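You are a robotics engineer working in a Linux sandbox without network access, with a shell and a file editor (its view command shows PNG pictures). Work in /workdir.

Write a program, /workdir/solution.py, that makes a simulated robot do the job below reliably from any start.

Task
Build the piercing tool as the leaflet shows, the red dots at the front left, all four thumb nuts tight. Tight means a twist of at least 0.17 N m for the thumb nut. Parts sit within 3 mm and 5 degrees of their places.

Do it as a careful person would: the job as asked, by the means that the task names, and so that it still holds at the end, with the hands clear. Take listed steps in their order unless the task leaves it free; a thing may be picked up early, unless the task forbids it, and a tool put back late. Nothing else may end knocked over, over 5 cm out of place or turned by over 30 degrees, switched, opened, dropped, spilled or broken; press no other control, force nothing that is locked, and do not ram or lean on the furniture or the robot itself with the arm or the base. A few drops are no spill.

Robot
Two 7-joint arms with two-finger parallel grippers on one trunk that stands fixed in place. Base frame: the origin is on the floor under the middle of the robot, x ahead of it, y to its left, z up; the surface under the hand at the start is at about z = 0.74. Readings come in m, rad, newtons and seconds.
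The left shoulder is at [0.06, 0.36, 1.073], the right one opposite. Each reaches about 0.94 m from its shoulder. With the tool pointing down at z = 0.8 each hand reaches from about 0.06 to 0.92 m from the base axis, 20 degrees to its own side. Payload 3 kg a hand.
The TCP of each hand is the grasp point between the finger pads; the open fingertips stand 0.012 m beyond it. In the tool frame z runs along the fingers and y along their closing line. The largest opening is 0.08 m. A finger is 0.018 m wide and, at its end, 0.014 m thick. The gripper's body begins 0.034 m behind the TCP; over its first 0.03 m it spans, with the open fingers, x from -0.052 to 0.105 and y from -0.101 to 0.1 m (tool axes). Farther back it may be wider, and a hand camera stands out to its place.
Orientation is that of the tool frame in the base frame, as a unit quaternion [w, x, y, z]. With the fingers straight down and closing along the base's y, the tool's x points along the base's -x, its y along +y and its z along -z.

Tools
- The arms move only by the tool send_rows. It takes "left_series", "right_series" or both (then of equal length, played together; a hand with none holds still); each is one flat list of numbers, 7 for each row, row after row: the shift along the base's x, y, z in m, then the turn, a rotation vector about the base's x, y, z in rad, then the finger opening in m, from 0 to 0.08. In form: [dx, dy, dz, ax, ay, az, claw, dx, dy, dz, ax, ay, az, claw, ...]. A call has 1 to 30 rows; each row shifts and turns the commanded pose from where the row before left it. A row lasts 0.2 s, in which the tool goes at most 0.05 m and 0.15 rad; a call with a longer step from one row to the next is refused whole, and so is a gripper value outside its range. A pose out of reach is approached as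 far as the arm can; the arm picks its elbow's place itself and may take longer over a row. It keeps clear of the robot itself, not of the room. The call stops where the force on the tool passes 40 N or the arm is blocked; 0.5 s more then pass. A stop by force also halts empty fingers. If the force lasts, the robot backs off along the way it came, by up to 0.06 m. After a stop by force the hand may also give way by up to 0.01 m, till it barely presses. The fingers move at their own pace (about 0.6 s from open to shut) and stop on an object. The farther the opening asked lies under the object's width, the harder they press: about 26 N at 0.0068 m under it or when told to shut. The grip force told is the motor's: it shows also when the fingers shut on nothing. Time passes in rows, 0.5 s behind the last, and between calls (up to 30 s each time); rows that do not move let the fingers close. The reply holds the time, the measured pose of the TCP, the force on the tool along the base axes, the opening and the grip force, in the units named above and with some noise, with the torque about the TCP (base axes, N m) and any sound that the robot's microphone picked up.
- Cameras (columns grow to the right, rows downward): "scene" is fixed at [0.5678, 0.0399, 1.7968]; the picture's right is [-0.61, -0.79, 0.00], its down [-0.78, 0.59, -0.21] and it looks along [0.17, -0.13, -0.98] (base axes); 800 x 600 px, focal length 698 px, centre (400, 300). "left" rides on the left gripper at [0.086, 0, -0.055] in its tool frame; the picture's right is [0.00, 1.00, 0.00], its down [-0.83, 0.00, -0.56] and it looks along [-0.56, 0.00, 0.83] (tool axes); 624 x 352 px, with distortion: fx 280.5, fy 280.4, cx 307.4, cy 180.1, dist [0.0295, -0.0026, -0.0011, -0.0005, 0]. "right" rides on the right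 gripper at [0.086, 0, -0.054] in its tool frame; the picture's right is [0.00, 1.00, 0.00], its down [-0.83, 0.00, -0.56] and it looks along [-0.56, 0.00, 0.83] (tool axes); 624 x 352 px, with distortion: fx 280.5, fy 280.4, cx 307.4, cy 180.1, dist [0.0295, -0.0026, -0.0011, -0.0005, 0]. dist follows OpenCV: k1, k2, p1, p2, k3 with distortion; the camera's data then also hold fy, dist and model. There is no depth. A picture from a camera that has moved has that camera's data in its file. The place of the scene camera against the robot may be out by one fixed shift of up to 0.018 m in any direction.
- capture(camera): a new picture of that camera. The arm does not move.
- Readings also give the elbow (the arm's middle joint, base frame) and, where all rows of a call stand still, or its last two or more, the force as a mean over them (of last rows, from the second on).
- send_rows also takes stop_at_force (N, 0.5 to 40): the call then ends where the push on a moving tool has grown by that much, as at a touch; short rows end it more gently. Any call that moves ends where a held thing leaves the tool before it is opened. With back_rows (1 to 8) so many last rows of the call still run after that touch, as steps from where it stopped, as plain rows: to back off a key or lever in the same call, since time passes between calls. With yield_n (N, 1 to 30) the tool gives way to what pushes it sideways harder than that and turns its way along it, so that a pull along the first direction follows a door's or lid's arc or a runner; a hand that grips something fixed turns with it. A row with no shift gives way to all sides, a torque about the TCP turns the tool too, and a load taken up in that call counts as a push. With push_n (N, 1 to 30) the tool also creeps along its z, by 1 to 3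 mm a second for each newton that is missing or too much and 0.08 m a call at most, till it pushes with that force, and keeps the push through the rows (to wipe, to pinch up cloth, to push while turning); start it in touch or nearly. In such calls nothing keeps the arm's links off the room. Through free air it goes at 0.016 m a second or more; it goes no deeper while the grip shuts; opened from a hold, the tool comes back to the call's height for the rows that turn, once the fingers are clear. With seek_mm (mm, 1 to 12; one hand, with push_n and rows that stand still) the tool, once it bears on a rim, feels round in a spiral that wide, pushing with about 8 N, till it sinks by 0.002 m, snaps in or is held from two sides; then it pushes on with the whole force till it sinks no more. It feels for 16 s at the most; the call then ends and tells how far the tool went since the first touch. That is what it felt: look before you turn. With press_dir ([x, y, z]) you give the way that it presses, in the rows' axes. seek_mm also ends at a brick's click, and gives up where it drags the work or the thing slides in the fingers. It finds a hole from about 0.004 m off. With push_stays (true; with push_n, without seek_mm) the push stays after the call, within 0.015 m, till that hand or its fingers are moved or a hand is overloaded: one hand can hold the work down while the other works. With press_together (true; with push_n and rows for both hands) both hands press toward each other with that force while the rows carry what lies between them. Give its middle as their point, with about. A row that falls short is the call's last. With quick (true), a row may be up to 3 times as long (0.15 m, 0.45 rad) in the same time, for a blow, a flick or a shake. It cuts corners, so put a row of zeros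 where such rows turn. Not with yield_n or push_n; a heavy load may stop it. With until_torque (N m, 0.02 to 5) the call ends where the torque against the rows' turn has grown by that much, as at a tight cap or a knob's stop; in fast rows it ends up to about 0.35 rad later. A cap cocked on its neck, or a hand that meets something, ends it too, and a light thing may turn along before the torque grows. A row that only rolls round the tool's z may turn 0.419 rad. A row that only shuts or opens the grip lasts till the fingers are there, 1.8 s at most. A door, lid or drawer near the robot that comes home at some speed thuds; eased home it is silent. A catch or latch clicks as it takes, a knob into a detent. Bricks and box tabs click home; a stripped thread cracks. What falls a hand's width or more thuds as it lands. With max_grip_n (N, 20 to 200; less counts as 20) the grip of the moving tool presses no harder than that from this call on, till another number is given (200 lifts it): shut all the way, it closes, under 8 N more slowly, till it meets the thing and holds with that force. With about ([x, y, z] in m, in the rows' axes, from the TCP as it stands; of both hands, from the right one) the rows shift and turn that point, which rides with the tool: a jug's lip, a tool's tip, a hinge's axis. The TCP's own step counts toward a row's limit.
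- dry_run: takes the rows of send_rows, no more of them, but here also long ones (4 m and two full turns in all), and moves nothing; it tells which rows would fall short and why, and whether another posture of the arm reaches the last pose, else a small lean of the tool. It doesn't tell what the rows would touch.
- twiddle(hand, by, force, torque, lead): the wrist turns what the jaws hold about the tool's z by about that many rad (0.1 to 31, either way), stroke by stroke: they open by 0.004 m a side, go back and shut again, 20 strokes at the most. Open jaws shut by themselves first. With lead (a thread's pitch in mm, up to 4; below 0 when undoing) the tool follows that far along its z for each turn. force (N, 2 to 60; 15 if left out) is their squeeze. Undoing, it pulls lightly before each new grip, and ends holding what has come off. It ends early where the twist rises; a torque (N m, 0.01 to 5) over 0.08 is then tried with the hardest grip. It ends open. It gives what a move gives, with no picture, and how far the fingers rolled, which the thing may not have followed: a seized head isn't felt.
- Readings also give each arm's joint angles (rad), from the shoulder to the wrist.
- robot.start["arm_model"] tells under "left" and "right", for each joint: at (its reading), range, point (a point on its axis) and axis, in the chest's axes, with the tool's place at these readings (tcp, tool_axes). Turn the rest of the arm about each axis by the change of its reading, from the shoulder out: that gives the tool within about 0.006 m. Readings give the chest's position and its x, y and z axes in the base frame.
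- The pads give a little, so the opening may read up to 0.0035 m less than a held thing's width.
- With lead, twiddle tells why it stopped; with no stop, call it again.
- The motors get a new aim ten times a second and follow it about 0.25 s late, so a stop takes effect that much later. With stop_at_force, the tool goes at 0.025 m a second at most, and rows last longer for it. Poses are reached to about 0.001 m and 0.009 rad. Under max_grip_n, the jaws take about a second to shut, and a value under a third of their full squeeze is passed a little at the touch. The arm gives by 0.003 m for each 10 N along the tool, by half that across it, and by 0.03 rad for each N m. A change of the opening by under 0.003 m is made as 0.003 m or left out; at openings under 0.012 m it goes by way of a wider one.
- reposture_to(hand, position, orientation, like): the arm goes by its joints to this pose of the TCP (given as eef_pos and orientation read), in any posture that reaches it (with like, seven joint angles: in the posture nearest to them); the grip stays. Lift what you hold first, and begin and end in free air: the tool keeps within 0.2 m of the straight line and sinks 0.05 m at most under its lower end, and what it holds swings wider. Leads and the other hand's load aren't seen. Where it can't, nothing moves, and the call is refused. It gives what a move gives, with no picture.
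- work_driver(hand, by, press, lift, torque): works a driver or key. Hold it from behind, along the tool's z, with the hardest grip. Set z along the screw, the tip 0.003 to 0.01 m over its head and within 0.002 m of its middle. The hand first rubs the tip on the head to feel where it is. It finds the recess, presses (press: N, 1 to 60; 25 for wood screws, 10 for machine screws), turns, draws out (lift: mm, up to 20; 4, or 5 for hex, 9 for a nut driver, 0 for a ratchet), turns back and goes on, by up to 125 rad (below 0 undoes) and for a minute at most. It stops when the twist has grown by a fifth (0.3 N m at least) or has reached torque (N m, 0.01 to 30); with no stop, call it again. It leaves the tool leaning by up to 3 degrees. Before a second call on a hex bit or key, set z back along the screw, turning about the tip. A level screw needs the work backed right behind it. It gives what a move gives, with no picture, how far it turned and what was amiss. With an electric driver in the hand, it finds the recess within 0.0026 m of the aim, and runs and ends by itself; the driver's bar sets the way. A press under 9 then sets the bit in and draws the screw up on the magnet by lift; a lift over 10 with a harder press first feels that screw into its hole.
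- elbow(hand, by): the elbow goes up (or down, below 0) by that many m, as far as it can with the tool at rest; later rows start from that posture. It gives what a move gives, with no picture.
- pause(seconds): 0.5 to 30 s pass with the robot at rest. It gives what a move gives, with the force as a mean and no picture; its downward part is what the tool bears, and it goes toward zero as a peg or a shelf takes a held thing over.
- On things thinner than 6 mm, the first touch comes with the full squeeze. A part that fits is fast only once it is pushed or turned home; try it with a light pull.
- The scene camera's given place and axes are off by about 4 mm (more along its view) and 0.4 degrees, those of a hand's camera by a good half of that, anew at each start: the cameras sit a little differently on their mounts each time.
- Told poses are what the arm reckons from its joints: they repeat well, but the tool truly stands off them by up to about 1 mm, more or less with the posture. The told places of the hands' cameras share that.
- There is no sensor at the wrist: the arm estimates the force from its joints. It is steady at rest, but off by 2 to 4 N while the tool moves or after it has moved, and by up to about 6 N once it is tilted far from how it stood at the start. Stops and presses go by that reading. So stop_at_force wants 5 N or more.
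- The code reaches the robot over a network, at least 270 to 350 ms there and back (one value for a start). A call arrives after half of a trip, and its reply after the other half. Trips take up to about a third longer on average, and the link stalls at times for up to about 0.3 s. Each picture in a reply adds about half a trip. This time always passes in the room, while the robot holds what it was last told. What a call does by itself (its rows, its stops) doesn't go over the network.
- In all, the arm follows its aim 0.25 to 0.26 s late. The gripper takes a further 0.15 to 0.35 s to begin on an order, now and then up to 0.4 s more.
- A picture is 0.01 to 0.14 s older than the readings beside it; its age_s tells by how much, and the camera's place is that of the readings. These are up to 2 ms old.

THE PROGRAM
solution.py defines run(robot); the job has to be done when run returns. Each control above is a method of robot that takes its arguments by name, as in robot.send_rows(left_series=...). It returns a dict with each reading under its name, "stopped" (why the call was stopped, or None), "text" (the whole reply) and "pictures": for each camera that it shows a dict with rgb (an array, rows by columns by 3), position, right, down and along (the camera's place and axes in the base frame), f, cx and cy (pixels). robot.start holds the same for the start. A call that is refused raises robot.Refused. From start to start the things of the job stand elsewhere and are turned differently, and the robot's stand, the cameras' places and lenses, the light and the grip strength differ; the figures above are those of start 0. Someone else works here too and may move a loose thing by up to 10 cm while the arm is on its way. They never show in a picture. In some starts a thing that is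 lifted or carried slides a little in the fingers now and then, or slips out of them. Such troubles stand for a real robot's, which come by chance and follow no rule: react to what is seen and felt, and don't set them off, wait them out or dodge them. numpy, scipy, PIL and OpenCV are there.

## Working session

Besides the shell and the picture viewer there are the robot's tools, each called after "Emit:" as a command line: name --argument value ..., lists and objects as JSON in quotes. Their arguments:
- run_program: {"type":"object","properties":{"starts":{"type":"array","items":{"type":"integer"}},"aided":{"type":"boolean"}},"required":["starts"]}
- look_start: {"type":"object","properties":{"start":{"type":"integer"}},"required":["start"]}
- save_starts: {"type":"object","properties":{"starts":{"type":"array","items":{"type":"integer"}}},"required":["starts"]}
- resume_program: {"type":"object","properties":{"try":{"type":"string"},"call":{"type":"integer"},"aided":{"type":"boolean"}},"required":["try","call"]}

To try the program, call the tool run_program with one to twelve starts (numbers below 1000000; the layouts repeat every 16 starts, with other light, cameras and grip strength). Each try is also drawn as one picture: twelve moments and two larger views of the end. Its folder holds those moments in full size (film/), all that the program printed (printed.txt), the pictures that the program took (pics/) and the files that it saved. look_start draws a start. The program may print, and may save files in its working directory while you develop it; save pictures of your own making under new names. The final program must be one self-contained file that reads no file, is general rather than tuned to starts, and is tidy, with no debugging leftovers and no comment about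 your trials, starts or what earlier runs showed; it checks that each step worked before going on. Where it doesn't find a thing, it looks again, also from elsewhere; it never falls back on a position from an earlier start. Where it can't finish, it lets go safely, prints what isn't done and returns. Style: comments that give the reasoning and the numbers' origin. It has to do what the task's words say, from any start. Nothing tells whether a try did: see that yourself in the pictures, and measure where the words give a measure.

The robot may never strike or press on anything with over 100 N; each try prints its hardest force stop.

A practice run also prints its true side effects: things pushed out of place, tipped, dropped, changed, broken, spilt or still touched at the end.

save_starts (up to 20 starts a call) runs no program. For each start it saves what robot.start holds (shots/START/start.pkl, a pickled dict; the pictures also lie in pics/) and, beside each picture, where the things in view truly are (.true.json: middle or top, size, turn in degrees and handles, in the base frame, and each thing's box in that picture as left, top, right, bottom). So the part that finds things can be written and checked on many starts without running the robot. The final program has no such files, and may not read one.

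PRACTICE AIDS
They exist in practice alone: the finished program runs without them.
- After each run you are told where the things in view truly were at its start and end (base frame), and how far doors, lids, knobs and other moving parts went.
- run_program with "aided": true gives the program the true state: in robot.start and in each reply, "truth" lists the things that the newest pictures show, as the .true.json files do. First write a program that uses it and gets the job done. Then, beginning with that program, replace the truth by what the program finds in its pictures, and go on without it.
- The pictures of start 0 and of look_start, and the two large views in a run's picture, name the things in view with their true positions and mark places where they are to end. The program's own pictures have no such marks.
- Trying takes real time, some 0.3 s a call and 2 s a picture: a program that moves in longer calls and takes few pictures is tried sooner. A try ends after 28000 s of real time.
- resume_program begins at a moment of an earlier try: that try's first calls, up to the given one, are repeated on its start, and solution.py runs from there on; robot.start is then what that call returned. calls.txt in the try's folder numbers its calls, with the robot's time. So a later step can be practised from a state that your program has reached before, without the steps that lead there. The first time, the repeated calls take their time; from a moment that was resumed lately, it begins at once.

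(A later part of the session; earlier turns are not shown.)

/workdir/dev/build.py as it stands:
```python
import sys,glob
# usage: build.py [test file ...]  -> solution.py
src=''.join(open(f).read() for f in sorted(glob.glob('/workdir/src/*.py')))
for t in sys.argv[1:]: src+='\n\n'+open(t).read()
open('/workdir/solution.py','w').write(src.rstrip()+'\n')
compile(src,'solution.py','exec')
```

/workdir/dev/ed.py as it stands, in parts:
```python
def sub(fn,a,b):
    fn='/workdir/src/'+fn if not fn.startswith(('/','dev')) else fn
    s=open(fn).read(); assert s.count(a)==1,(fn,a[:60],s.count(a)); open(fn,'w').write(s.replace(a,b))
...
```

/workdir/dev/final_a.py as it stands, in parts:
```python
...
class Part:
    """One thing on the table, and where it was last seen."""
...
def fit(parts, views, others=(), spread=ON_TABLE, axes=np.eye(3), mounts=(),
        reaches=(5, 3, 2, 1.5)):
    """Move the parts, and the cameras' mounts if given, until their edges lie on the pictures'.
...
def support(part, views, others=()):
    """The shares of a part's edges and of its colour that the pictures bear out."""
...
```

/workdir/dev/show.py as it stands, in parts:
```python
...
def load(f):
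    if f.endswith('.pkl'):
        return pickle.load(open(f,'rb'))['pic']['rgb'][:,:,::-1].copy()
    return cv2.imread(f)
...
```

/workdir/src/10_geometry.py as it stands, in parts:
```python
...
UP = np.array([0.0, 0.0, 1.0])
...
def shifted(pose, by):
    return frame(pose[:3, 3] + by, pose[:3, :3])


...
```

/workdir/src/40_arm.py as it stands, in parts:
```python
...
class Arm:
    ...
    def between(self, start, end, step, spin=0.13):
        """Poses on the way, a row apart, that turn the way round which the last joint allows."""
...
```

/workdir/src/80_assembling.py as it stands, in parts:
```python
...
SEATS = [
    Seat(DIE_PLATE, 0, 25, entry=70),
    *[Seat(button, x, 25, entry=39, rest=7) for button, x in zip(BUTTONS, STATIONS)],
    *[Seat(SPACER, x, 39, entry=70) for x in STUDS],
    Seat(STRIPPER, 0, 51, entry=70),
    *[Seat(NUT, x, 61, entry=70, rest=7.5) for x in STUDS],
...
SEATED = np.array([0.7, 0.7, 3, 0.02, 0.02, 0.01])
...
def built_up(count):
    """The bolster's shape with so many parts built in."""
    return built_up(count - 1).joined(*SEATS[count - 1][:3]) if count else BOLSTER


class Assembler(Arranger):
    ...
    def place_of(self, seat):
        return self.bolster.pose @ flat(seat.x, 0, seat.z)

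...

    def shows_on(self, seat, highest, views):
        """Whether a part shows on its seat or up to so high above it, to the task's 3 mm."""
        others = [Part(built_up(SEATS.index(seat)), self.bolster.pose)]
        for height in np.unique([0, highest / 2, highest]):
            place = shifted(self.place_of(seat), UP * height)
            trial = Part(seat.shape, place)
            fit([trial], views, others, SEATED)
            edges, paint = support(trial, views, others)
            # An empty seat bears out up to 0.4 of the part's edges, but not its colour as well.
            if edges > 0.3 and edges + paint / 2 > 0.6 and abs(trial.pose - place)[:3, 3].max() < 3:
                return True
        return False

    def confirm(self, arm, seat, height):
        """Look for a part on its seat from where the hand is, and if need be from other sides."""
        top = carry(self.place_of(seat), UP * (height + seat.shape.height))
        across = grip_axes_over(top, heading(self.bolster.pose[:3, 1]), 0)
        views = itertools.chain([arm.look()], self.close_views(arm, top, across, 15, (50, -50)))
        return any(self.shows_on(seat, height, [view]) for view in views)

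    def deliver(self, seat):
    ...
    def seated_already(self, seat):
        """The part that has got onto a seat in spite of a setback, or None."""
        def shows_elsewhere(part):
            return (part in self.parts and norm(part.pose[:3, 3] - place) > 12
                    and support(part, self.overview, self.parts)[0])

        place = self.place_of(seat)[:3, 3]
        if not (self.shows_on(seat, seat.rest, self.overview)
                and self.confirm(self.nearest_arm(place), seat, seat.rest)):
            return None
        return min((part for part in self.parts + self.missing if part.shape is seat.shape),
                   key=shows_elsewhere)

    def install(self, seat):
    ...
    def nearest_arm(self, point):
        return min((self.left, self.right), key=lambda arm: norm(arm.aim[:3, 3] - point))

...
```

```bash
cd /workdir && python3 - <<'E'
import pickle,glob,numpy as np
out=sum((pickle.load(open(f,'rb')) for f in glob.glob('/tmp/so*.pkl')),[])
for o in out:
    if o[2] in (7,8,16,17) and (o[3] or o[6]>0.28): print(o[:4],np.round(o[6:10],2).tolist())
E
```

```text
('059_start112', 469, 7, 1) [0.79, 0.94, 0.21, 0.21]
('059_start119', 764, 16, 1) [0.79, 0.97, 0.24, 0.24]
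('059_start119', 844, 16, 1) [0.66, 0.93, 0.41, 0.22]
('059_start119', 924, 16, 1) [0.81, 0.98, 0.3, 0.27]
('060_start127', 899, 17, 0) [0.38, 0.0, 3.31, 0.17]
('060_start127', 899, 16, 1) [0.16, 0.65, 0.3, 0.12]
('060_start127', 1000, 16, 1) [0.4, 0.95, 2.7, 0.12]
('060_start127', 1071, 16, 1) [0.19, 0.72, 0.83, 0.14]
('060_start127', 1168, 17, 0) [0.29, 0.0, 2.15, 0.34]
('060_start127', 1168, 16, 1) [0.25, 0.91, 0.96, 0.18]
('060_start127', 1265, 16, 1) [0.24, 0.89, 1.66, 0.1]
('060_start127', 1360, 17, 0) [0.3, 0.0, 3.36, 0.23]
('060_start127', 1360, 16, 1) [0.3, 0.71, 1.7, 0.17]
('060_start127', 1459, 17, 0) [0.3, 0.0, 1.96, 0.27]
('060_start127', 1459, 16, 1) [0.28, 0.95, 2.86, 0.13]
('060_start127', 1536, 16, 1) [0.34, 0.95, 1.89, 0.17]
('060_start127', 1631, 16, 1) [0.26, 0.71, 0.5, 0.15]
('060_start127', 1727, 17, 0) [0.33, 0.0, 2.32, 0.25]
('060_start127', 1727, 16, 1) [0.21, 0.91, 1.07, 0.17]
('060_start127', 1793, 16, 1) [0.19, 0.55, 0.7, 0.1]
('060_start127', 1891, 16, 1) [0.32, 0.88, 2.24, 0.15]
('060_start127', 1987, 17, 0) [0.29, 0.0, 1.95, 0.23]
('060_start127', 1987, 16, 1) [0.27, 0.95, 2.94, 0.2]
('060_start127', 2085, 16, 1) [0.4, 0.91, 1.86, 0.14]
('060_start131', 760, 16, 1) [0.72, 0.79, 0.69, 0.23]
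('064_start135', 866, 17, 0) [0.28, 0.16, 1.96, 0.36]
('064_start135', 866, 16, 1) [0.42, 0.92, 1.5, 0.23]
('068_start139', 1501, 17, 0) [0.3, 0.08, 2.09, 0.45]
('068_start139', 1501, 17, 0) [0.33, 0.0, 0.16, 0.41]
('068_start139', 1501, 16, 1) [0.41, 0.92, 0.64, 0.29]
('068_start143', 1072, 8, 1) [0.33, 0.91, 1.9, 0.25]
('069_start147', 665, 7, 1) [0.32, 0.93, 1.9, 0.34]
('069_start150', 879, 8, 1) [0.44, 0.88, 2.12, 0.32]
('070_start156', 619, 7, 1) [0.75, 0.91, 0.63, 0.2]
```

```bash
cd /workdir && cp -r src src_bak7 && python3 - <<'E'
exec(open('dev/ed.py').read())
between(M,'    def shows_on(self','    def confirm(self','''    def shows_on(self, seat, highest, views):
        """How well a part shows on its seat or up to so high above it, to the task's 3 mm: the
        share of its edges that the views bear out, or 0 if it is not there."""
        others, best = [Part(built_up(SEATS.index(seat)), self.bolster.pose)], 0
        for height in np.unique([0, highest / 2, highest]):
            place = shifted(self.place_of(seat), UP * height)
            trial = Part(seat.shape, place)
            fit([trial], views, others, SEATED)
            edges, paint = support(trial, views, others)
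            # An empty seat bears out up to 0.4 of a round part's edges, and more of a plate's,
            # but not its colour. Only steel's tells nothing: studs and die plate have it too.
            if seat.shape.colour == "steel":
                shown = edges > 0.45
            else:
                shown = edges > 0.3 and paint > 0.15 and edges + paint / 2 > 0.6
            if shown and abs(trial.pose - place)[:3, 3].max() < 3:
                best = max(best, edges)
        return best

''')
sub(M,'''        if not (self.shows_on(seat, seat.rest, self.overview)
                and self.confirm(self.nearest_arm(place), seat, seat.rest)):
            return None
        return min((part for part in self.parts + self.missing if part.shape is seat.shape),
                   key=shows_elsewhere)
''','''        part = min((part for part in self.parts + self.missing if part.shape is seat.shape),
                   key=shows_elsewhere)
        # There are no spare parts, so one of them has to show better there than anywhere else.
        if (self.shows_on(seat, seat.rest, self.overview) > shows_elsewhere(part)
                and self.confirm(self.nearest_arm(place), seat, seat.rest)):
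            return part
        return None
''')
E
diff src_bak7/80_assembling.py src/80_assembling.py | head -70; cat src/00_head.py src/10_geometry.py src/40_arm.py
```

```text
164,165c164,166
<         """Whether a part shows on its seat or up to so high above it, to the task's 3 mm."""
<         others = [Part(built_up(SEATS.index(seat)), self.bolster.pose)]
---
>         """How well a part shows on its seat or up to so high above it, to the task's 3 mm: the
>         share of its edges that the views bear out, or 0 if it is not there."""
>         others, best = [Part(built_up(SEATS.index(seat)), self.bolster.pose)], 0
171,174c172,180
<             # An empty seat bears out up to 0.4 of the part's edges, but not its colour as well.
<             if edges > 0.3 and edges + paint / 2 > 0.6 and abs(trial.pose - place)[:3, 3].max() < 3:
<                 return True
<         return False
---
>             # An empty seat bears out up to 0.4 of a round part's edges, and more of a plate's,
>             # but not its colour. Only steel's tells nothing: studs and die plate have it too.
>             if seat.shape.colour == "steel":
>                 shown = edges > 0.45
>             else:
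>                 shown = edges > 0.3 and paint > 0.15 and edges + paint / 2 > 0.6
>             if shown and abs(trial.pose - place)[:3, 3].max() < 3:
>                 best = max(best, edges)
>         return best
215,218c221
<         if not (self.shows_on(seat, seat.rest, self.overview)
<                 and self.confirm(self.nearest_arm(place), seat, seat.rest)):
<             return None
<         return min((part for part in self.parts + self.missing if part.shape is seat.shape),
---
>         part = min((part for part in self.parts + self.missing if part.shape is seat.shape),
219a223,227
>         # There are no spare parts, so one of them has to show better there than anywhere else.
>         if (self.shows_on(seat, seat.rest, self.overview) > shows_elsewhere(part)
>                 and self.confirm(self.nearest_arm(place), seat, seat.rest)):
>             return part
>         return None
"""Build the piercing tool from its parts, as the leaflet shows.

The hand cameras look the table over, and shape models laid into their pictures tell where each
thing is. The bolster is drawn to where both hands reach it. Then each part is gripped, held over
its seat, seen once more together with the tool, and lowered by touch. After any setback the hand
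puts down what it holds, the table is looked over anew, and the step is tried again.

Lengths are in mm and angles in rad; poses are 4 by 4 matrices in the base frame.
"""
import functools
import itertools
from typing import NamedTuple

import cv2
import numpy as np
from scipy.spatial.transform import Rotation

TABLE = 740.0  # height of the table top, as the task gives it
UP = np.array([0.0, 0.0, 1.0])
DEG = np.pi / 180


class Setback(Exception):
    """A step did not work out; the text says what was seen or felt."""


def first(option):
    """The key for ranking options, which are tuples that begin with their merit or cost."""
    return option[0]


# ---------------------------------------------------------------- geometry

ALL_ROUND = np.arange(0, 360, 10) * DEG


def turn(vector):
    return Rotation.from_rotvec(vector).as_matrix()


def turn_vector(matrix):
    return Rotation.from_matrix(matrix).as_rotvec()


def frame(origin=(0, 0, 0), axes=None):
    pose = np.eye(4)
    pose[:3, 3] = origin
    if axes is not None:
        pose[:3, :3] = axes
    return pose


def flat(x, y, z=TABLE, yaw=0.0):
    """The pose of a thing that stands upright."""
    return frame((x, y, z), turn(UP * yaw))


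def shifted(pose, by):
    return frame(pose[:3, 3] + by, pose[:3, :3])


def pivoted(pose, point, vector):
    """A pose turned about a point by a rotation vector."""
    return frame(point - turn(vector) @ point, turn(vector)) @ pose


def inverse(pose):
    return frame(-pose[:3, 3] @ pose[:3, :3], pose[:3, :3].T)


def carry(pose, points):
    """Points given in a frame, expressed in the frame's parent."""
    return np.asarray(points, float) @ pose[:3, :3].T + pose[:3, 3]


def norm(vectors):
    return np.linalg.norm(vectors, axis=-1)


def unit(vectors):
    return vectors / (norm(vectors)[..., None] + 1e-12)


def heading(vector):
    return np.arctan2(vector[1], vector[0])


def along(angle):
    return np.array([np.cos(angle), np.sin(angle), 0.0])


def wrapped(angle):
    return (angle + np.pi) % (2 * np.pi) - np.pi


def swing(start, end):
    """The rotation vector of the shortest turn from one unit vector to another."""
    axis = np.cross(start, end)
    return unit(axis) * np.arctan2(norm(axis), start @ end)


def squared(pose, point, direction):
    """A pose turned about a point until the nearest of its axes lies along a direction."""
    axes = np.vstack([pose[:3, :3].T, -pose[:3, :3].T])
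    return pivoted(pose, point, swing(axes[(axes @ direction).argmax()], direction))


# ---------------------------------------------------------------- arms

FINGERS_DOWN = np.diag([-1.0, 1.0, -1.0])


def tool_axes(yaw, tilt=0.0):
    """The hand camera looks along yaw; a positive tilt raises it and makes it look down."""
    return turn(UP * yaw) @ turn([0, tilt, 0]) @ FINGERS_DOWN


class Link:
    """The connection to the robot, with its newest readings."""

    def __init__(self, robot):
        self.robot = robot
        self.readings = robot.start

    def call(self, control, **arguments):
        try:
            reply = getattr(self.robot, control)(**arguments)
        except self.robot.Refused as refusal:
            raise Setback(f"the robot refused {control}: {refusal}") from refusal
        self.readings = {**self.readings, **reply}
        return reply


class Arm:
    # From the arm model: the wrist joint lies 207 mm behind the TCP and 88 mm beside the
    # tool's axis, and the stretched arm holds it 719 mm from the shoulder.
    WRIST_BACK, WRIST_ASIDE, STRETCH = 207.0, 88.0, 719.0
    # The last joint's range of -209 to 119 degrees, less a margin for tilted poses.
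    ROLL_MIDDLE, ROLL_SPAN = -45 * DEG, 150 * DEG
    # The joints' readings when the arm is drawn back with its elbow straight up.
    FOLDED = [-0.2, -0.6, 0.0, 2.7, 0.0, 1.0, -0.2]

    def __init__(self, link, side):
        self.link, self.side = link, side
        self.sign = 1 if side == "left" else -1
        self.shoulder = np.array([60.0, 360.0 * self.sign, 1073.0])
        self.aim = self.pose
        self.opening = 80.0
        self.mount = Mount()
        self.load = None  # the part in the fingers
        self.grip = None  # its pose in the tool frame
        self.origin = None  # and its pose before it was taken

    def reading(self, name):
        return np.asarray(self.link.readings[f"{self.side}_{name}"], float)

    @property
    def pose(self):
        w, x, y, z = self.reading("orientation")
        return frame(1000 * self.reading("eef_pos"), Rotation.from_quat([x, y, z, w]).as_matrix())

    @property
    def width(self):
        return 1000 * float(self.reading("gripper_width"))

    @property
    def force(self):
        return self.reading("wrist_force")

    def distance(self, part):
        return norm((part.middle - self.shoulder)[:2])

    def wrist(self, pose):
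        ahead = pose[:3, 2]
        flange = pose[:3, 3] - self.WRIST_BACK * ahead
        home = self.shoulder - flange
        return flange + self.WRIST_ASIDE * unit(home - (home @ ahead) * ahead)

    def forearm(self, pose):
        """A frame in the wrist joint, with x towards the shoulder and z to the arm's inner side."""
        wrist = self.wrist(pose)
        back = unit(self.shoulder - wrist)
        inward = self.sign * unit(np.cross(back, pose[:3, 2]))
        return frame(wrist, np.column_stack([back, np.cross(inward, back), inward]))

    def posture(self, pose):
        """A pose's lean from straight down and its yaw, unwrapped as the last joint has it."""
        lean = swing(-UP, pose[:3, 2])
        yaw = heading(-(turn(-lean) @ pose[:3, 0]))
        middle = heading(pose[:3, 3] - self.shoulder) + self.sign * self.ROLL_MIDDLE
        return lean, middle + wrapped(yaw - middle), abs(wrapped(yaw - middle))

    def spare_reach(self, pose):
        """How many mm the arm could still stretch at a pose; below 0 it cannot get there."""
        if self.posture(pose)[2] > self.ROLL_SPAN:
            return -np.inf
        return self.STRETCH - norm(self.wrist(pose) - self.shoulder)

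    def between(self, start, end, step, spin=0.13):
        """Poses on the way, a row apart, that turn the way round which the last joint allows."""
        (lean0, yaw0, _), (lean1, yaw1, _) = self.posture(start), self.posture(end)
        shift = end[:3, 3] - start[:3, 3]
        angle = np.hypot(yaw1 - yaw0, norm(lean1 - lean0))
        count = int(np.ceil(max(norm(shift) / step, angle / spin, 1e-6)))
        return [frame(start[:3, 3] + k * shift,
                      turn(lean0 + k * (lean1 - lean0)) @ tool_axes(yaw0 + k * (yaw1 - yaw0)))
                for k in np.arange(1, count + 1) / count]

    def path(self, goals, *steps):
        poses = [self.aim]
        for goal in goals:
            poses += self.between(poses[-1], goal, *steps)
        return poses

    def rows(self, poses):
        return [[*(b[:3, 3] - a[:3, 3]) / 1000, *turn_vector(b[:3, :3] @ a[:3, :3].T),
                 self.opening / 1000] for a, b in zip(poses, poses[1:])]

    def can_work_at(self, *poses):
        """Ask the robot, since a strongly leaning hand brings joints to their limits. For a
        margin, the poses asked for lean by an eighth more."""
        poses = [pivoted(pose, pose[:3, 3], self.posture(pose)[0] / 8) for pose in poses]
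        goals = [shifted(pose, UP * height) for pose in poses for height in (50, -5, 50)]
        series = {f"{self.side}_series": np.ravel(self.rows(self.path(goals, 400, 0.7))).tolist()}
        return "every row is in reach" in self.link.call("dry_run", **series)["text"]

    def relax(self):
        """Bring the elbow of the drawn-back arm straight up. An upper arm that is rolled by half
        a radian may flip the shoulder over when the arm reaches out."""
        if abs(self.reading("joint angles")[2]) > 0.3:
            self.link.call("reposture_to", hand=self.side, like=self.FOLDED,
                           position=self.reading("eef_pos").tolist(),
                           orientation=self.reading("orientation").tolist())
            self.aim = self.pose

    def send(self, rows, **options):
        """Play rows. Returns why the robot stopped early, or None."""
        options[f"{self.side}_series"] = np.ravel(rows).tolist()
        reply = self.link.call("send_rows", **options)
        stopped = reply["stopped"] or next(
            (remark for remark in reply if "out of reach" in remark or "leant on" in remark), None)
        if stopped:
            self.aim = self.pose
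            if self.load and "left the tool" in stopped:
                raise Setback("what was held has slipped out")
            if "on something" in stopped:
                raise Setback(f"the {self.side} arm has touched something")
        return stopped

    def move(self, *goals, step=40.0, opening=None, **options):
        """Go through the goals in turn. Returns why the robot stopped early, or None."""
        if opening is not None:
            self.opening = float(np.clip(opening, 0, 80))
        path = self.path(goals, step)
        for done in range(0, len(path) - 1, 30):
            piece = path[done:done + 31]
            self.aim = piece[-1]
            if stopped := self.send(self.rows(piece), **options):
                return stopped
        return None

    def settle(self, goal, within):
        """Trim the pose by its readings, since joint friction leaves it up to 1 mm off."""
        for _ in range(3):
            miss = goal[:3, 3] - self.pose[:3, 3]
            if norm(miss[:2]) < within and abs(miss[2]) < 1:
                break
            self.aim = self.pose
            self.move(goal)

    def rise(self, height, **options):
        return self.move(shifted(self.aim, UP * height), **{"step": 8, **options})

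    def seek(self):
        """Feel round for a hole with the load; the spiral also shakes a jammed part loose."""
        self.send([0] * 6 + [self.opening / 1000], push_n=8, seek_mm=2.5, press_dir=[0, 0, -1])
        self.aim = self.pose

    def ratchet(self, angle, opening):
        """Two strokes: shut, roll clockwise, open, roll back. Still rows let the arm catch up."""
        still, roll = np.zeros(6), np.append(np.zeros(3), self.aim[:3, 2] * angle / 5)
        rows = [[*row, width / 1000] for way, width in ((1, 0), (-1, opening))
                for row in [still, *[way * roll] * 5, still]]
        self.opening = opening
        return self.send(rows * 2)

    def feels_twist(self, torque):
        """Turn what is between the fingers a little; True if it resists with that torque."""
        reply = self.link.call("twiddle", hand=self.side, by=0.7, force=60, torque=torque)
        self.aim, self.opening = self.pose, self.width
        return "torque" in (reply["stopped"] or "")

    def set_fingers(self, opening):
        self.move(self.aim, opening=opening)

    def holds(self, span):
        """The pads give by up to 3.5 mm. A plate that leant may be held across its corners."""
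        return -3.5 < self.width - span < max(1.2, 0.06 * span)

    @property
    def loaded(self):
        """Whether the load is still between the fingers."""
        return self.holds(Part(self.load.shape, self.grip).span(np.eye(4)))

    def look(self):
        picture = self.link.call("capture", camera=self.side)["pictures"][self.side]
        return View(picture, self.mount, self.pose, self.width)
```

```bash
cd /workdir && cat src/60_handling.py
```

```text
# ---------------------------------------------------------------- handling

def grip_axes_over(point, yaw, tilt):
    """The tool pose whose lowest fingertip corner is level with a point, the TCP above it."""
    drop = 12 * np.cos(tilt) + 9 * abs(np.sin(tilt))
    return frame(point + UP * drop, tool_axes(yaw, tilt))


# How far above a part's underside the fingertips end. What lies lower has to stay free to go
# into its hole; on a spring, the palm has to stay above the pillars (112 mm).
TIP_HEIGHT = {DIE_PLATE: 2.5, STRIPPER: 2, HOLDER: 2.5, BACKING: 6, SPACER: 2.5, NUT: 3,
              SPRING: 46, **dict.fromkeys(BUTTONS, 9), **dict.fromkeys(PUNCHES, 45.5)}
SLACK = 10.0  # how much wider than a part the fingers open beside it
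# Spreads for a fit along the level, closing and upright axes of a grip. The pads centre and square
# a part, and the table set its height. It can slide down, and a plate can also swivel.
IN_HAND = np.array([1, 0.15, 0.3, 0.005, 0.02, 0.005])
SUNK = np.array([1e-3, 1e-3, 5, 1e-5, 1e-5, 1e-5])
SWIVELLED = np.array([4, 0.15, 4, 0.005, 0.15, 0.005])


class Handler(Bench):
    """Taking parts up and putting them down."""

    ROOM = 22.0  # kept free round a part for a finger, with a margin

    def __init__(self, robot):
        super().__init__(robot)
        self.reserved = []  # where things are to go, so that nothing is put down there
        self.barred = []  # where the present load could not be put down
        self.misgrips = []  # the tool poses at which a grip has failed in the present step

    def arms_for(self, part):
        """The arms, first the one on the side where the part's kind is laid out."""
        on_left = part.shape.round and part.shape is not NUT
        return [self.left, self.right] if on_left else [self.right, self.left]

    def free_spots(self, part, arm, keep_off=()):
        """Places within easy reach and with room for the fingers all round, nearest first."""
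        to_parts = floor_plan([other for other in self.parts if other is not part])
        to_area = floor_plan([*self.reserved, *self.barred, *keep_off])
        spots = area_grid(10, TABLE).reshape(-1, 3)
        # An upright hand reaches 800 mm from its shoulder; the table begins at x = 540.
        spots = spots[(norm((spots - arm.shoulder)[:, :2]) < 765)
                      & (spots[:, 1] > AREA_LOW[1] + 90) & (spots[:, 1] < AREA_HIGH[1] - 90)]
        rolling = part.tumbled and part.shape.round
        body = rod(part.shape.height + 10, 0, 0) if rolling else part.shape.solids[0]
        rim, options = outline(body, 0, 8)[0], []
        for spin in [0] if part.shape.round else np.arange(-90, 91, 30) * DEG:
            yaw = heading(part.bed[:3, 0]) + spin
            points = spots[:, None] + carry(flat(0, 0, 0, yaw), rim)
            room = np.minimum(to_parts(points), to_area(points) - 4).min(1)
            cost = norm(spots - part.middle) + 60 * abs(spin) + 8 * (36 - room).clip(0)
            good = (room > self.ROOM + 2) & (points[..., 0].min(1) > 575)
            options += [(c, spot, yaw) for c, spot in zip(cost[good], spots[good])]
        chosen = []
        for _, spot, yaw in sorted(options, key=first):
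            if all(norm(spot - other) > 25 for other, other_yaw in chosen if other_yaw == yaw):
                chosen.append((spot, yaw))
                yield flat(*spot, yaw)

    def room_down_to(self, arm, tool, part, span, least):
        """The narrowest gap on a hand's way down to a part, or 0 if that is not over the least."""
        # Each failed grip calls for one that differs more.
        if any(norm(miss[:3, 3]) < 15 and norm(turn_vector(miss[:3, :3])) < 0.15 * count
               for count, miss in enumerate((inverse(tool) @ pose for pose in self.misgrips), 1)):
            return 0
        gaps = []
        for height in range(0, 120, 15):  # the finished tool is 134 mm high
            gaps.append(self.clearance(arm, shifted(tool, UP * height), span + SLACK, [part]))
            if gaps[-1] <= least:
                return 0
        return min(gaps)

    def best_hold(self, arm, part, pose, tilt, offset, yaws):
        """The best of the yaws for holding a part that is at a pose, as (merit, tool pose)."""
        shape = part.shape
        point = carry(pose, (offset, 0, TIP_HEIGHT[shape]))
        best = -np.inf, None
        for yaw in yaws:
            tool = grip_axes_over(point, yaw, tilt)
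            spare = min(arm.spare_reach(tool), arm.spare_reach(shifted(tool, 60 * UP)))
            ease = min(spare, 30) / 15 - arm.posture(tool)[2] / 3
            if spare > 7 and ease + 8 > best[0]:
                gap = self.room_down_to(arm, tool, part, shape.width, max(0.7, best[0] - ease))
                if gap:
                    best = ease + min(gap, 8), tool
        return best

    def plan(self, arm, part, start, goal, upright_yaw=None):
        """(merit, tool pose for taking, tool pose for placing) for moving a part, or None.

        Tilting the hand, or gripping a plate off its middle, adds reach. With upright_yaw the
        hand has to end upright and at that yaw.
        """
        shape, plans = part.shape, []
        tilts = [0, 12, 20, 28, 35] if shape.round else [0, 8, 14, 20]
        if shape.round and goal[2, 3] < TABLE + 1:
            tilts += [-12, -20]  # leans away from the tall tool, but sees too flat for seating
        holds = [(0, 0)] if shape.round else list(itertools.product((0, 6, 12), (0, np.pi)))
        for tilt in np.array(tilts if upright_yaw is None else [0]) * DEG:
            for offset, end in holds:
                cost = max(8 * tilt, -30 * tilt) + 0.15 * offset
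                if plans and max(plan[0] for plan in plans) > 20 - cost:
                    continue
                ends = []
                for pose in (start, goal):
                    yaws = ALL_ROUND if shape.round else [heading(pose[:3, 0]) + end]
                    if pose is goal and upright_yaw is not None:
                        yaws = [upright_yaw]
                    ends.append(self.best_hold(arm, part, pose, tilt, offset * np.cos(end), yaws))
                    if ends[-1][1] is None:
                        break
                else:
                    plans.append((ends[0][0] + ends[1][0] - cost, ends[0][1], ends[1][1]))
        return max(plans, key=first, default=None)

    def over(self, arm, tool, least):
        """The lowest pose over another down to which the fingers are free to open and shut."""
        for height in range(130, least, -5):
            if self.clearance(arm, shifted(tool, UP * (height - 5)), (20, 80)) < 5:
                return shifted(tool, UP * height)
        return shifted(tool, UP * least)

    def close_views(self, arm, point, tool, height, spins=(90, -90, 180)):
        """Views of a point: first from over a tool pose, then from as many sides as can be."""
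        yaw = arm.posture(tool)[1]
        sides = [grip_axes_over(point, yaw + spin * DEG, 0) for spin in spins]
        for pose in (self.over(arm, pose, height) for pose in [tool, *sides]):
            if arm.spare_reach(pose) > 3:
                self.travel(arm, pose, opening=80)
                yield arm.look()

    def inspect(self, arm, part, tool, height, roughly):
        """Correct a part's place from over a pose, or from other sides if it is hidden there."""
        views = []
        for view in self.close_views(arm, part.middle, tool, height):
            views.append(view)
            if self.relocate(part, views, roughly):
                return
        raise Setback(f"the {part.name} does not show where it should be")

    def grasp(self, arm, part, tool):
        """Look at a part from close by, and shut the fingers on it."""
        before, span, height = part.pose, part.span(tool), 50 if part.tumbled else 30
        self.inspect(arm, part, tool, height, roughly=part.tumbled)
        if part.shape.round and np.sin(part.tilt) < 0.1:
            tool = shifted(tool, part.pose[:3, 3] - before[:3, 3])
        else:
            tool = part.pose @ inverse(before) @ tool
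        if norm(turn_vector(arm.aim[:3, :3].T @ tool[:3, :3])) > 0.3:
            self.travel(arm, self.over(arm, tool, 30))
        arm.set_fingers(part.breadth(tool) + SLACK)
        # Where the hand leans sideways, its lower finger sets the limit.
        fingers = carry(tool, np.vstack([hull_of(solid, 0) for solid in finger_solids(arm.width)]))
        tool = shifted(tool, UP * max(0, TABLE + 1 - fingers[:, 2].min()))
        self.misgrips.append(tool)  # unless it proves to be good
        if arm.move(shifted(tool, UP * (height - 5)), tool, step=4, stop_at_force=10):
            raise Setback(f"the fingers met something on the way to the {part.name}")
        arm.settle(tool, within=0.7)
        arm.set_fingers(0)
        if not arm.holds(span):
            raise Setback(f"the fingers shut to {arm.width:.0f} mm on the {part.name}")
        self.misgrips.pop()

    def take(self, arm, part, tool):
        self.grasp(arm, part, tool)
        held = UP * TIP_HEIGHT[part.shape] if not part.tumbled else part.shape.centre
        grip, arm.origin = inverse(arm.pose) @ part.pose, part.pose
        if not part.shape.round:
            held = part.shape.solids[0, :3]
            grip = squared(grip, carry(grip, held), np.array([0, 1, 0]))
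            arm.origin = squared(part.pose, part.middle, UP)
        # The pads have centred and squared it.
        arm.load, arm.grip = part, shifted(grip, (0, -carry(grip, held)[1], 0))
        if arm.rise(15, step=5) or not arm.loaded:
            raise Setback(f"the {part.name} did not come up")

    def measure_grip(self, arm, view):
        """See how the load sits in the fingers; returns how far it has slid down."""
        part, far = arm.load, (12, 8, 5, 3, 2, 1.5)
        part.pose, closing = arm.pose @ arm.grip, arm.pose[:3, 1]
        was_up, expected = part.pose[:3, :3] @ arm.origin[2, :3], part.pose
        axes = np.column_stack([np.cross(closing, was_up), closing, was_up])
        if part.shape.round:
            # One view cannot tell a small part's sinking from a shift, so it takes a clear case.
            others = [other for other in self.parts if other is not part]
            sunk, deep = (Part(part.shape, shifted(part.pose, UP * by)) for by in (0, -5))
            for trial in (sunk, deep):
                fit([trial], [view], others, SUNK, reaches=far if trial is sunk else far[2:])
            seen = [np.dot(support(trial, [view], others), (1, 0.5)) for trial in (sunk, deep)]
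            if seen[1] > seen[0] + 0.25:
                sunk = deep
            if sunk.middle[2] < part.middle[2] - 1.5:
                part.pose = sunk.pose
            fit([part], [view], self.parts, IN_HAND, axes, reaches=(4, 3, 2, 1.5))
        else:
            fit([part], [view], self.parts, SWIVELLED, axes, reaches=far)
        if support(part, [view], self.parts)[0] > 0.15:
            arm.grip = inverse(arm.pose) @ part.pose
        if not arm.loaded:
            raise Setback(f"the {part.name} has slipped out")
        return (expected - arm.pose @ arm.grip)[2, 3]

    @staticmethod
    def tool_for(arm, place, tool):
        """The tool pose, near the given one, that brings the load onto a place."""
        spin = heading((inverse(place) @ tool @ arm.grip)[:3, 0]) if arm.load.shape.round else 0
        return place @ flat(0, 0, 0, spin) @ inverse(arm.grip)

    def homes(self, part):
        """A punch's hole in the stand, which is a safer place for it than on its tip."""
        was = {other.shape: other.pose for other in self.first_places}
        return [stand.pose @ inverse(was[STAND]) @ was[part.shape] for stand in self.loose(STAND)
                if was and part.shape in PUNCHES and not self.barred]

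    def put_down(self, arm, place, tool):
        part, there = arm.load, Part(arm.load.shape, place)
        base = there.bed[2, 3]
        depth = 0 if base < TABLE + 1 else TABLE + STAND.height - base
        self.barred.append(there)  # unless it proves to be free
        self.travel(arm, shifted(self.tool_for(arm, place, tool), UP * (depth + 12)))
        self.measure_grip(arm, arm.look())
        tool = self.tool_for(arm, place, tool)
        # Close to the trunk the arm is stiff, so the last rows are short.
        heights = depth + 5, *np.arange(3.5, -2, -1)
        arm.move(*[shifted(tool, UP * height) for height in heights], step=2, stop_at_force=6)
        # If it stops short in a second place as well, it just hangs lower than it seemed to.
        if arm.pose[2, 3] - tool[2, 3] > 6 and len(self.barred) == 1:
            raise Setback(f"something is in the way where the {part.name} was to be put down")
        self.barred.clear()
        part.pose = arm.pose @ arm.grip
        part.settle(part.tilt, base)
        self.release(arm)
        above = tool if depth else grip_axes_over(part.middle, arm.posture(arm.aim)[1], 0)
        self.inspect(arm, part, above, 40, roughly=True)

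    @staticmethod
    def release(arm):
        arm.set_fingers(arm.width + SLACK)
        arm.load = None
        arm.rise(25)

    def fits(self, arm, part, tool, span):
        """Whether an arm gets to a pose, with room to open the fingers that hold a part."""
        return (min(arm.spare_reach(tool), arm.spare_reach(shifted(tool, 60 * UP))) > 7
                and self.room_down_to(arm, tool, part, span, 1.5) > 0)

    def let_go(self, arm):
        """Empty a hand without dropping anything, and lift it clear."""
        arm.aim, part = arm.pose, arm.load
        if part:
            part.pose = arm.pose @ arm.grip
        if part and arm.loaded:
            arm.rise(max(15, 900 - arm.aim[2, 3]), step=4, stop_at_force=20)
            # It goes down the same way up as it was taken, which is known to clear the table.
            rest = inverse(Part(part.shape, arm.origin).bed) @ arm.origin
            homes = self.homes(part) if rest[2, 2] > 0.9 else []
            for spot in itertools.chain(homes, self.free_spots(part, arm)):
                for spin in ALL_ROUND[::3] if part.shape.round else [0]:
                    place = spot @ flat(0, 0, 0, spin) @ rest
                    if self.fits(arm, part, tool := place @ inverse(arm.grip), arm.width):
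                        return self.put_down(arm, place, tool)
            raise Setback(f"there is no room to put the {part.name} down")
        if part:
            arm.load = None
            self.note_lost(part)
            self.barred.clear()
        arm.set_fingers(arm.width + SLACK)
        arm.rise(max(0, 900 - arm.aim[2, 3]))
```

```bash
cd /workdir && python3 dev/build.py && awk 'length>100' solution.py && python3 -c "import solution" && cp solution.py dev/final_b.py && md5sum solution.py && wc -l solution.py && df -h /workdir | tail -1
```

```text
6dc289e9b2afd06607ac10b9b86f51a1  solution.py
2343 solution.py
/dev/vda        252G   22G   60G  27% /
```

Emit:
run_program --starts '[174,176,177,178,179,180]'

```text
start 174: the program ran to its end; ended at 4712 s after 2296 calls; force stops 0; side effects: none; picture: runs/074_start174/film.png
truly, at the start (base frame, m): bolster middle [0.754, -0.14, 0.796], turned -89.0 degrees; die plate middle [0.884, -0.254, 0.747], turned -86.0 degrees; small die button middle [0.729, 0.209, 0.751], turned -82.0 degrees; small punch middle [0.861, 0.035, 0.773], turned -99.0 degrees; medium die button middle [0.785, 0.033, 0.751], turned -123.0 degrees; medium punch middle [0.854, -0.014, 0.773], turned -99.0 degrees; large die button middle [0.661, 0.031, 0.751], turned -66.0 degrees; large punch middle [0.869, 0.085, 0.773], turned -99.0 degrees; spacer middle [0.615, 0.014, 0.746], turned -94.0 degrees; spacer middle [0.603, 0.103, 0.746], turned -69.0 degrees; stripper plate middle [0.802, -0.343, 0.745], turned -77.0 degrees; die spring middle [0.603, 0.149, 0.77], turned -99.0 degrees; die spring middle [0.693, 0.169, 0.77], turned -97.0 degrees; punch holder middle [0.76, -0.493, 0.761], turned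 17.0 degrees; backing plate middle [0.594, -0.335, 0.75], turned -89.0 degrees; thumb nut middle [0.615, -0.069, 0.747], turned -115.0 degrees
truly, at the end (base frame, m): bolster middle [0.704, -0.028, 0.796], turned -88.0 degrees; die plate middle [0.704, -0.028, 0.772], turned -88.0 degrees; small punch middle [0.836, 0.044, 0.773], turned -99.0 degrees; medium punch middle [0.822, -0.004, 0.773], turned -107.0 degrees; large die button middle [0.705, -0.053, 0.776], turned -145.0 degrees; large punch middle [0.852, 0.092, 0.773], turned -108.0 degrees; spacer middle [0.701, 0.024, 0.785], turned -134.0 degrees; spacer middle [0.706, -0.08, 0.785], turned 71.0 degrees; stripper plate middle [0.703, -0.028, 0.796], turned -88.0 degrees; die spring middle [0.708, -0.125, 0.795], turned 110.0 degrees; die spring middle [0.699, 0.07, 0.795], turned -107.0 degrees; punch holder middle [0.704, -0.028, 0.847], turned -88.0 degrees; backing plate middle [0.594, -0.335, 0.75], turned -89.0 degrees; thumb nut middle [0.706, -0.08, 0.808], turned -9.0 degrees; thumb nut middle [0.66, -0.241, 0.747], turned -56.0 degrees; thumb nut middle [0.701, 0.024, 0.808], turned -21.0 degrees
setback: what was held has slipped out
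setback: the medium die button does not show where it should be
in place: die plate
in place: small die button
in place: medium die button
setback: the large die button does not show on its seat
setback: the fingers shut to 18 mm on the large die button
not to be seen: large die button
setback: the large die button has not been found
not to be seen: large die button
setback: the large die button has not been found
not to be seen: large die button
setback: the large die button has not been found
setback: something is in the way where the large die button was to be put down
setback: the large die button does not show where it should be
in place: large die button
in place: left spacer
in place: right spacer
in place: stripper plate
in place: lower left thumb nut
in place: lower right thumb nut
in place: left die spring
in place: right die spring
setback: what was held has slipped out
setback: the bolster is not to be seen
setback: the bolster is not to be seen
setback: the bolster is not to be seen
setback: the bolster is not to be seen
setback: the bolster is not to be seen
setback: the bolster is not to be seen
setback: the bolster is not to be seen
setback: the bolster is not to be seen
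setback: the bolster is not to be seen
setback: the bolster is not to be seen
setback: the bolster is not to be seen
setback: the bolster is not to be seen
setback: the bolster is not to be seen
setback: the bolster is not to be seen
giving up: 15 attempts have failed
not done: punch holder, small punch, medium punch, large punch, backing plate, upper left thumb nut, upper right thumb nut

start 176: the program ran to its end; ended at 1775 s after 742 calls; force stops 0; side effects: none; picture: runs/074_start176/film.png
truly, at the start (base frame, m): bolster middle [0.793, -0.109, 0.796], turned -82.0 degrees; die plate middle [0.901, -0.27, 0.747], turned -92.0 degrees; small die button middle [0.678, 0.186, 0.751], turned -86.0 degrees; small punch middle [0.881, 0.172, 0.773], turned -118.0 degrees; medium die button middle [0.754, 0.067, 0.751], turned -124.0 degrees; medium punch middle [0.857, 0.128, 0.773], turned -118.0 degrees; large die button middle [0.782, 0.107, 0.751], turned -69.0 degrees; large punch middle [0.904, 0.216, 0.773], turned -118.0 degrees; spacer middle [0.608, -0.054, 0.746], turned -90.0 degrees; spacer middle [0.679, 0.127, 0.746], turned -55.0 degrees; stripper plate middle [0.75, -0.371, 0.745], turned -88.0 degrees; die spring middle [0.624, 0.12, 0.77], turned -118.0 degrees; die spring middle [0.719, 0.175, 0.77], turned -81.0 degrees; punch holder middle [0.767, -0.509, 0.761], turned -16.0 degrees; backing plate middle [0.654, -0.356, 0.75], turned -126.0 degrees; thumb nut middle [0.703, -0.031, 0.747], turned -60.0 degrees
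truly, at the end (base frame, m): bolster middle [0.695, -0.048, 0.796], turned -89.0 degrees; die plate middle [0.695, -0.048, 0.772], turned -89.0 degrees; small punch middle [0.695, -0.021, 0.823], turned -30.0 degrees; medium punch middle [0.695, -0.045, 0.823], turned -36.0 degrees; large punch middle [0.696, -0.072, 0.823], turned -59.0 degrees; spacer middle [0.696, -0.1, 0.785], turned -55.0 degrees; stripper plate middle [0.695, -0.047, 0.796], turned -89.0 degrees; die spring middle [0.693, 0.052, 0.795], turned -118.0 degrees; die spring middle [0.697, -0.146, 0.795], turned 118.0 degrees; punch holder middle [0.695, -0.047, 0.847], turned -89.0 degrees; backing plate middle [0.695, -0.047, 0.85], turned -89.0 degrees; thumb nut middle [0.694, 0.005, 0.867], turned 102.0 degrees; thumb nut middle [0.694, 0.004, 0.808], turned 3.0 degrees; thumb nut middle [0.696, -0.099, 0.867], turned -7.0 degrees; thumb nut middle [0.696, -0.1, 0.808], turned -41.0 degrees
in place: die plate
in place: small die button
in place: medium die button
in place: large die button
in place: left spacer
in place: right spacer
in place: stripper plate
in place: lower left thumb nut
in place: lower right thumb nut
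in place: left die spring
in place: right die spring
in place: punch holder
in place: small punch
in place: medium punch
in place: large punch
in place: backing plate
in place: upper left thumb nut
in place: upper right thumb nut
all is built

start 177: the program ran to its end; ended at 2206 s after 969 calls; force stops 0; side effects: none; picture: runs/074_start177/film.png
truly, at the start (base frame, m): bolster middle [0.77, -0.139, 0.796], turned -98.0 degrees; die plate middle [0.914, -0.233, 0.747], turned -79.0 degrees; small die button middle [0.799, 0.205, 0.751], turned -110.0 degrees; small punch middle [0.897, 0.12, 0.773], turned -71.0 degrees; medium die button middle [0.779, 0.029, 0.751], turned -67.0 degrees; medium punch middle [0.913, 0.073, 0.773], turned -71.0 degrees; large die button middle [0.795, 0.143, 0.751], turned -108.0 degrees; large punch middle [0.88, 0.168, 0.773], turned -71.0 degrees; spacer middle [0.636, 0.067, 0.746], turned -78.0 degrees; spacer middle [0.694, 0.069, 0.746], turned -72.0 degrees; stripper plate middle [0.788, -0.355, 0.745], turned -76.0 degrees; die spring middle [0.656, 0.238, 0.77], turned -64.0 degrees; die spring middle [0.73, 0.22, 0.77], turned -105.0 degrees; punch holder middle [0.719, -0.5, 0.761], turned -17.0 degrees; backing plate middle [0.641, -0.363, 0.75], turned -75.0 degrees; thumb nut middle [0.594, -0.089, 0.747], turned -96.0 degrees
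truly, at the end (base frame, m): bolster middle [0.704, -0.027, 0.796], turned -88.0 degrees; die plate middle [0.704, -0.027, 0.772], turned -88.0 degrees; small punch middle [0.703, -0.001, 0.823], turned 5.0 degrees; medium punch middle [0.704, -0.025, 0.823], turned 13.0 degrees; large punch middle [0.705, -0.052, 0.823], turned -28.0 degrees; spacer middle [0.706, -0.079, 0.785], turned 58.0 degrees; stripper plate middle [0.704, -0.027, 0.796], turned -87.0 degrees; die spring middle [0.708, -0.124, 0.795], turned 127.0 degrees; die spring middle [0.7, 0.072, 0.795], turned -115.0 degrees; punch holder middle [0.704, -0.027, 0.847], turned -88.0 degrees; backing plate middle [0.704, -0.027, 0.85], turned -88.0 degrees; thumb nut middle [0.706, -0.079, 0.867], turned 1.0 degrees; thumb nut middle [0.706, -0.079, 0.808], turned 17.0 degrees; thumb nut middle [0.702, 0.025, 0.867], turned -19.0 degrees; thumb nut middle [0.702, 0.025, 0.808], turned -54.0 degrees
setback: the die plate does not show where it should be
setback: the die plate does not show where it should be
in place: die plate
in place: small die button
in place: medium die button
in place: large die button
in place: left spacer
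in place: right spacer
in place: stripper plate
in place: lower left thumb nut
in place: lower right thumb nut
in place: left die spring
in place: right die spring
in place: punch holder
in place: small punch
in place: medium punch
in place: large punch
setback: what was held has slipped out
in place: backing plate
in place: upper left thumb nut
in place: upper right thumb nut
all is built

start 178: the program ran to its end; ended at 1823 s after 809 calls; force stops 0; side effects: none; picture: runs/074_start178/film.png
truly, at the start (base frame, m): bolster middle [0.817, -0.107, 0.796], turned -118.0 degrees; die plate middle [0.928, -0.324, 0.747], turned -108.0 degrees; small die button middle [0.761, 0.148, 0.751], turned -97.0 degrees; small punch middle [0.841, 0.181, 0.773], turned -97.0 degrees; medium die button middle [0.76, 0.069, 0.751], turned -56.0 degrees; medium punch middle [0.835, 0.131, 0.773], turned -97.0 degrees; large die button middle [0.821, 0.045, 0.751], turned -79.0 degrees; large punch middle [0.848, 0.23, 0.773], turned -97.0 degrees; spacer middle [0.687, 0.047, 0.746], turned -63.0 degrees; spacer middle [0.664, 0.111, 0.746], turned -79.0 degrees; stripper plate middle [0.824, -0.321, 0.745], turned -111.0 degrees; die spring middle [0.674, 0.185, 0.77], turned -75.0 degrees; die spring middle [0.771, 0.243, 0.77], turned -88.0 degrees; punch holder middle [0.766, -0.497, 0.761], turned 12.0 degrees; backing plate middle [0.693, -0.357, 0.75], turned -81.0 degrees; thumb nut middle [0.637, -0.012, 0.747], turned -121.0 degrees
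truly, at the end (base frame, m): bolster middle [0.712, -0.02, 0.796], turned -86.0 degrees; die plate middle [0.712, -0.02, 0.772], turned -86.0 degrees; small punch middle [0.71, 0.006, 0.823], turned -28.0 degrees; medium punch middle [0.712, -0.018, 0.823], turned -27.0 degrees; large punch middle [0.714, -0.045, 0.823], turned -79.0 degrees; spacer middle [0.716, -0.072, 0.785], turned 57.0 degrees; stripper plate middle [0.712, -0.02, 0.796], turned -86.0 degrees; die spring middle [0.704, 0.076, 0.795], turned -82.0 degrees; die spring middle [0.719, -0.118, 0.795], turned 114.0 degrees; punch holder middle [0.712, -0.02, 0.847], turned -86.0 degrees; backing plate middle [0.712, -0.02, 0.85], turned -86.0 degrees; thumb nut middle [0.716, -0.072, 0.808], turned -146.0 degrees; thumb nut middle [0.708, 0.032, 0.867], turned -1.0 degrees; thumb nut middle [0.708, 0.032, 0.808], turned -11.0 degrees; thumb nut middle [0.716, -0.072, 0.867], turned 3.0 degrees
in place: die plate
in place: small die button
in place: medium die button
in place: large die button
in place: left spacer
in place: right spacer
in place: stripper plate
in place: lower left thumb nut
in place: lower right thumb nut
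in place: left die spring
in place: right die spring
in place: punch holder
in place: small punch
in place: medium punch
in place: large punch
in place: backing plate
in place: upper left thumb nut
in place: upper right thumb nut
all is built

start 179: the program ran to its end; ended at 1942 s after 830 calls; force stops 0; side effects: none; picture: runs/074_start179/film.png
truly, at the start (base frame, m): bolster middle [0.786, -0.113, 0.796], turned -78.0 degrees; die plate middle [0.868, -0.35, 0.747], turned -73.0 degrees; small die button middle [0.803, 0.177, 0.751], turned -92.0 degrees; small punch middle [0.854, 0.165, 0.773], turned -87.0 degrees; medium die button middle [0.67, 0.033, 0.751], turned -70.0 degrees; medium punch middle [0.857, 0.115, 0.773], turned -87.0 degrees; large die button middle [0.764, 0.133, 0.751], turned -64.0 degrees; large punch middle [0.852, 0.215, 0.773], turned -87.0 degrees; spacer middle [0.698, 0.083, 0.746], turned -119.0 degrees; spacer middle [0.635, 0.098, 0.746], turned -98.0 degrees; stripper plate middle [0.715, -0.337, 0.745], turned -99.0 degrees; die spring middle [0.717, 0.246, 0.77], turned -94.0 degrees; die spring middle [0.782, 0.257, 0.77], turned -78.0 degrees; punch holder middle [0.695, -0.458, 0.761], turned 4.0 degrees; backing plate middle [0.603, -0.332, 0.75], turned -94.0 degrees; thumb nut middle [0.647, -0.021, 0.747], turned -64.0 degrees
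truly, at the end (base frame, m): bolster middle [0.696, -0.049, 0.796], turned -90.0 degrees; die plate middle [0.696, -0.049, 0.772], turned -90.0 degrees; small punch middle [0.696, -0.023, 0.823], turned 21.0 degrees; medium punch middle [0.696, -0.048, 0.823], turned -9.0 degrees; large punch middle [0.696, -0.074, 0.823], turned -49.0 degrees; spacer middle [0.696, -0.101, 0.785], turned -180.0 degrees; stripper plate middle [0.696, -0.05, 0.796], turned -90.0 degrees; die spring middle [0.696, -0.148, 0.795], turned 97.0 degrees; die spring middle [0.695, 0.05, 0.795], turned -99.0 degrees; punch holder middle [0.696, -0.049, 0.847], turned -90.0 degrees; backing plate middle [0.696, -0.049, 0.85], turned -90.0 degrees; thumb nut middle [0.696, 0.003, 0.867], turned -5.0 degrees; thumb nut middle [0.696, -0.101, 0.867], turned 61.0 degrees; thumb nut middle [0.696, 0.003, 0.808], turned 29.0 degrees; thumb nut middle [0.696, -0.101, 0.808], turned -17.0 degrees
in place: die plate
setback: the small die button does not show where it should be
in place: small die button
in place: medium die button
in place: large die button
in place: left spacer
in place: right spacer
in place: stripper plate
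in place: lower left thumb nut
in place: lower right thumb nut
in place: left die spring
in place: right die spring
in place: punch holder
in place: small punch
in place: medium punch
in place: large punch
in place: backing plate
in place: upper left thumb nut
in place: upper right thumb nut
all is built

start 180: the program ran to its end; ended at 1844 s after 812 calls; force stops 0; side effects: none; picture: runs/074_start180/film.png
truly, at the start (base frame, m): bolster middle [0.752, -0.096, 0.796], turned -93.0 degrees; die plate middle [0.865, -0.298, 0.747], turned -74.0 degrees; small die button middle [0.66, 0.178, 0.751], turned -114.0 degrees; small punch middle [0.851, 0.026, 0.773], turned -84.0 degrees; medium die button middle [0.78, 0.077, 0.751], turned -112.0 degrees; medium punch middle [0.856, -0.024, 0.773], turned -84.0 degrees; large die button middle [0.849, 0.153, 0.751], turned -101.0 degrees; large punch middle [0.845, 0.076, 0.773], turned -84.0 degrees; spacer middle [0.583, -0.036, 0.746], turned -125.0 degrees; spacer middle [0.608, 0.103, 0.746], turned -89.0 degrees; stripper plate middle [0.782, -0.32, 0.745], turned -98.0 degrees; die spring middle [0.615, 0.17, 0.77], turned -78.0 degrees; die spring middle [0.731, 0.186, 0.77], turned -67.0 degrees; punch holder middle [0.823, -0.51, 0.761], turned 28.0 degrees; backing plate middle [0.686, -0.342, 0.75], turned -105.0 degrees; thumb nut middle [0.668, 0.031, 0.747], turned -123.0 degrees
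truly, at the end (base frame, m): bolster middle [0.682, -0.05, 0.796], turned -87.0 degrees; die plate middle [0.682, -0.05, 0.772], turned -87.0 degrees; small punch middle [0.681, -0.024, 0.823], turned 36.0 degrees; medium punch middle [0.682, -0.048, 0.823], turned 9.0 degrees; large punch middle [0.684, -0.075, 0.823], turned -31.0 degrees; spacer middle [0.685, -0.102, 0.785], turned -25.0 degrees; spacer middle [0.679, 0.002, 0.785], turned -89.0 degrees; stripper plate middle [0.682, -0.049, 0.796], turned -87.0 degrees; die spring middle [0.688, -0.147, 0.795], turned 123.0 degrees; die spring middle [0.675, 0.048, 0.795], turned -81.0 degrees; punch holder middle [0.682, -0.05, 0.847], turned -87.0 degrees; backing plate middle [0.682, -0.05, 0.85], turned -87.0 degrees; thumb nut middle [0.685, -0.102, 0.808], turned -36.0 degrees; thumb nut middle [0.679, 0.002, 0.867], turned -4.0 degrees; thumb nut middle [0.679, 0.002, 0.808], turned 37.0 degrees; thumb nut middle [0.685, -0.102, 0.867], turned 16.0 degrees
in place: die plate
in place: small die button
in place: medium die button
in place: large die button
in place: left spacer
in place: right spacer
in place: stripper plate
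in place: lower left thumb nut
in place: lower right thumb nut
in place: left die spring
in place: right die spring
in place: punch holder
in place: small punch
in place: medium punch
in place: large punch
in place: backing plate
in place: upper left thumb nut
in place: upper right thumb nut
all is built
```

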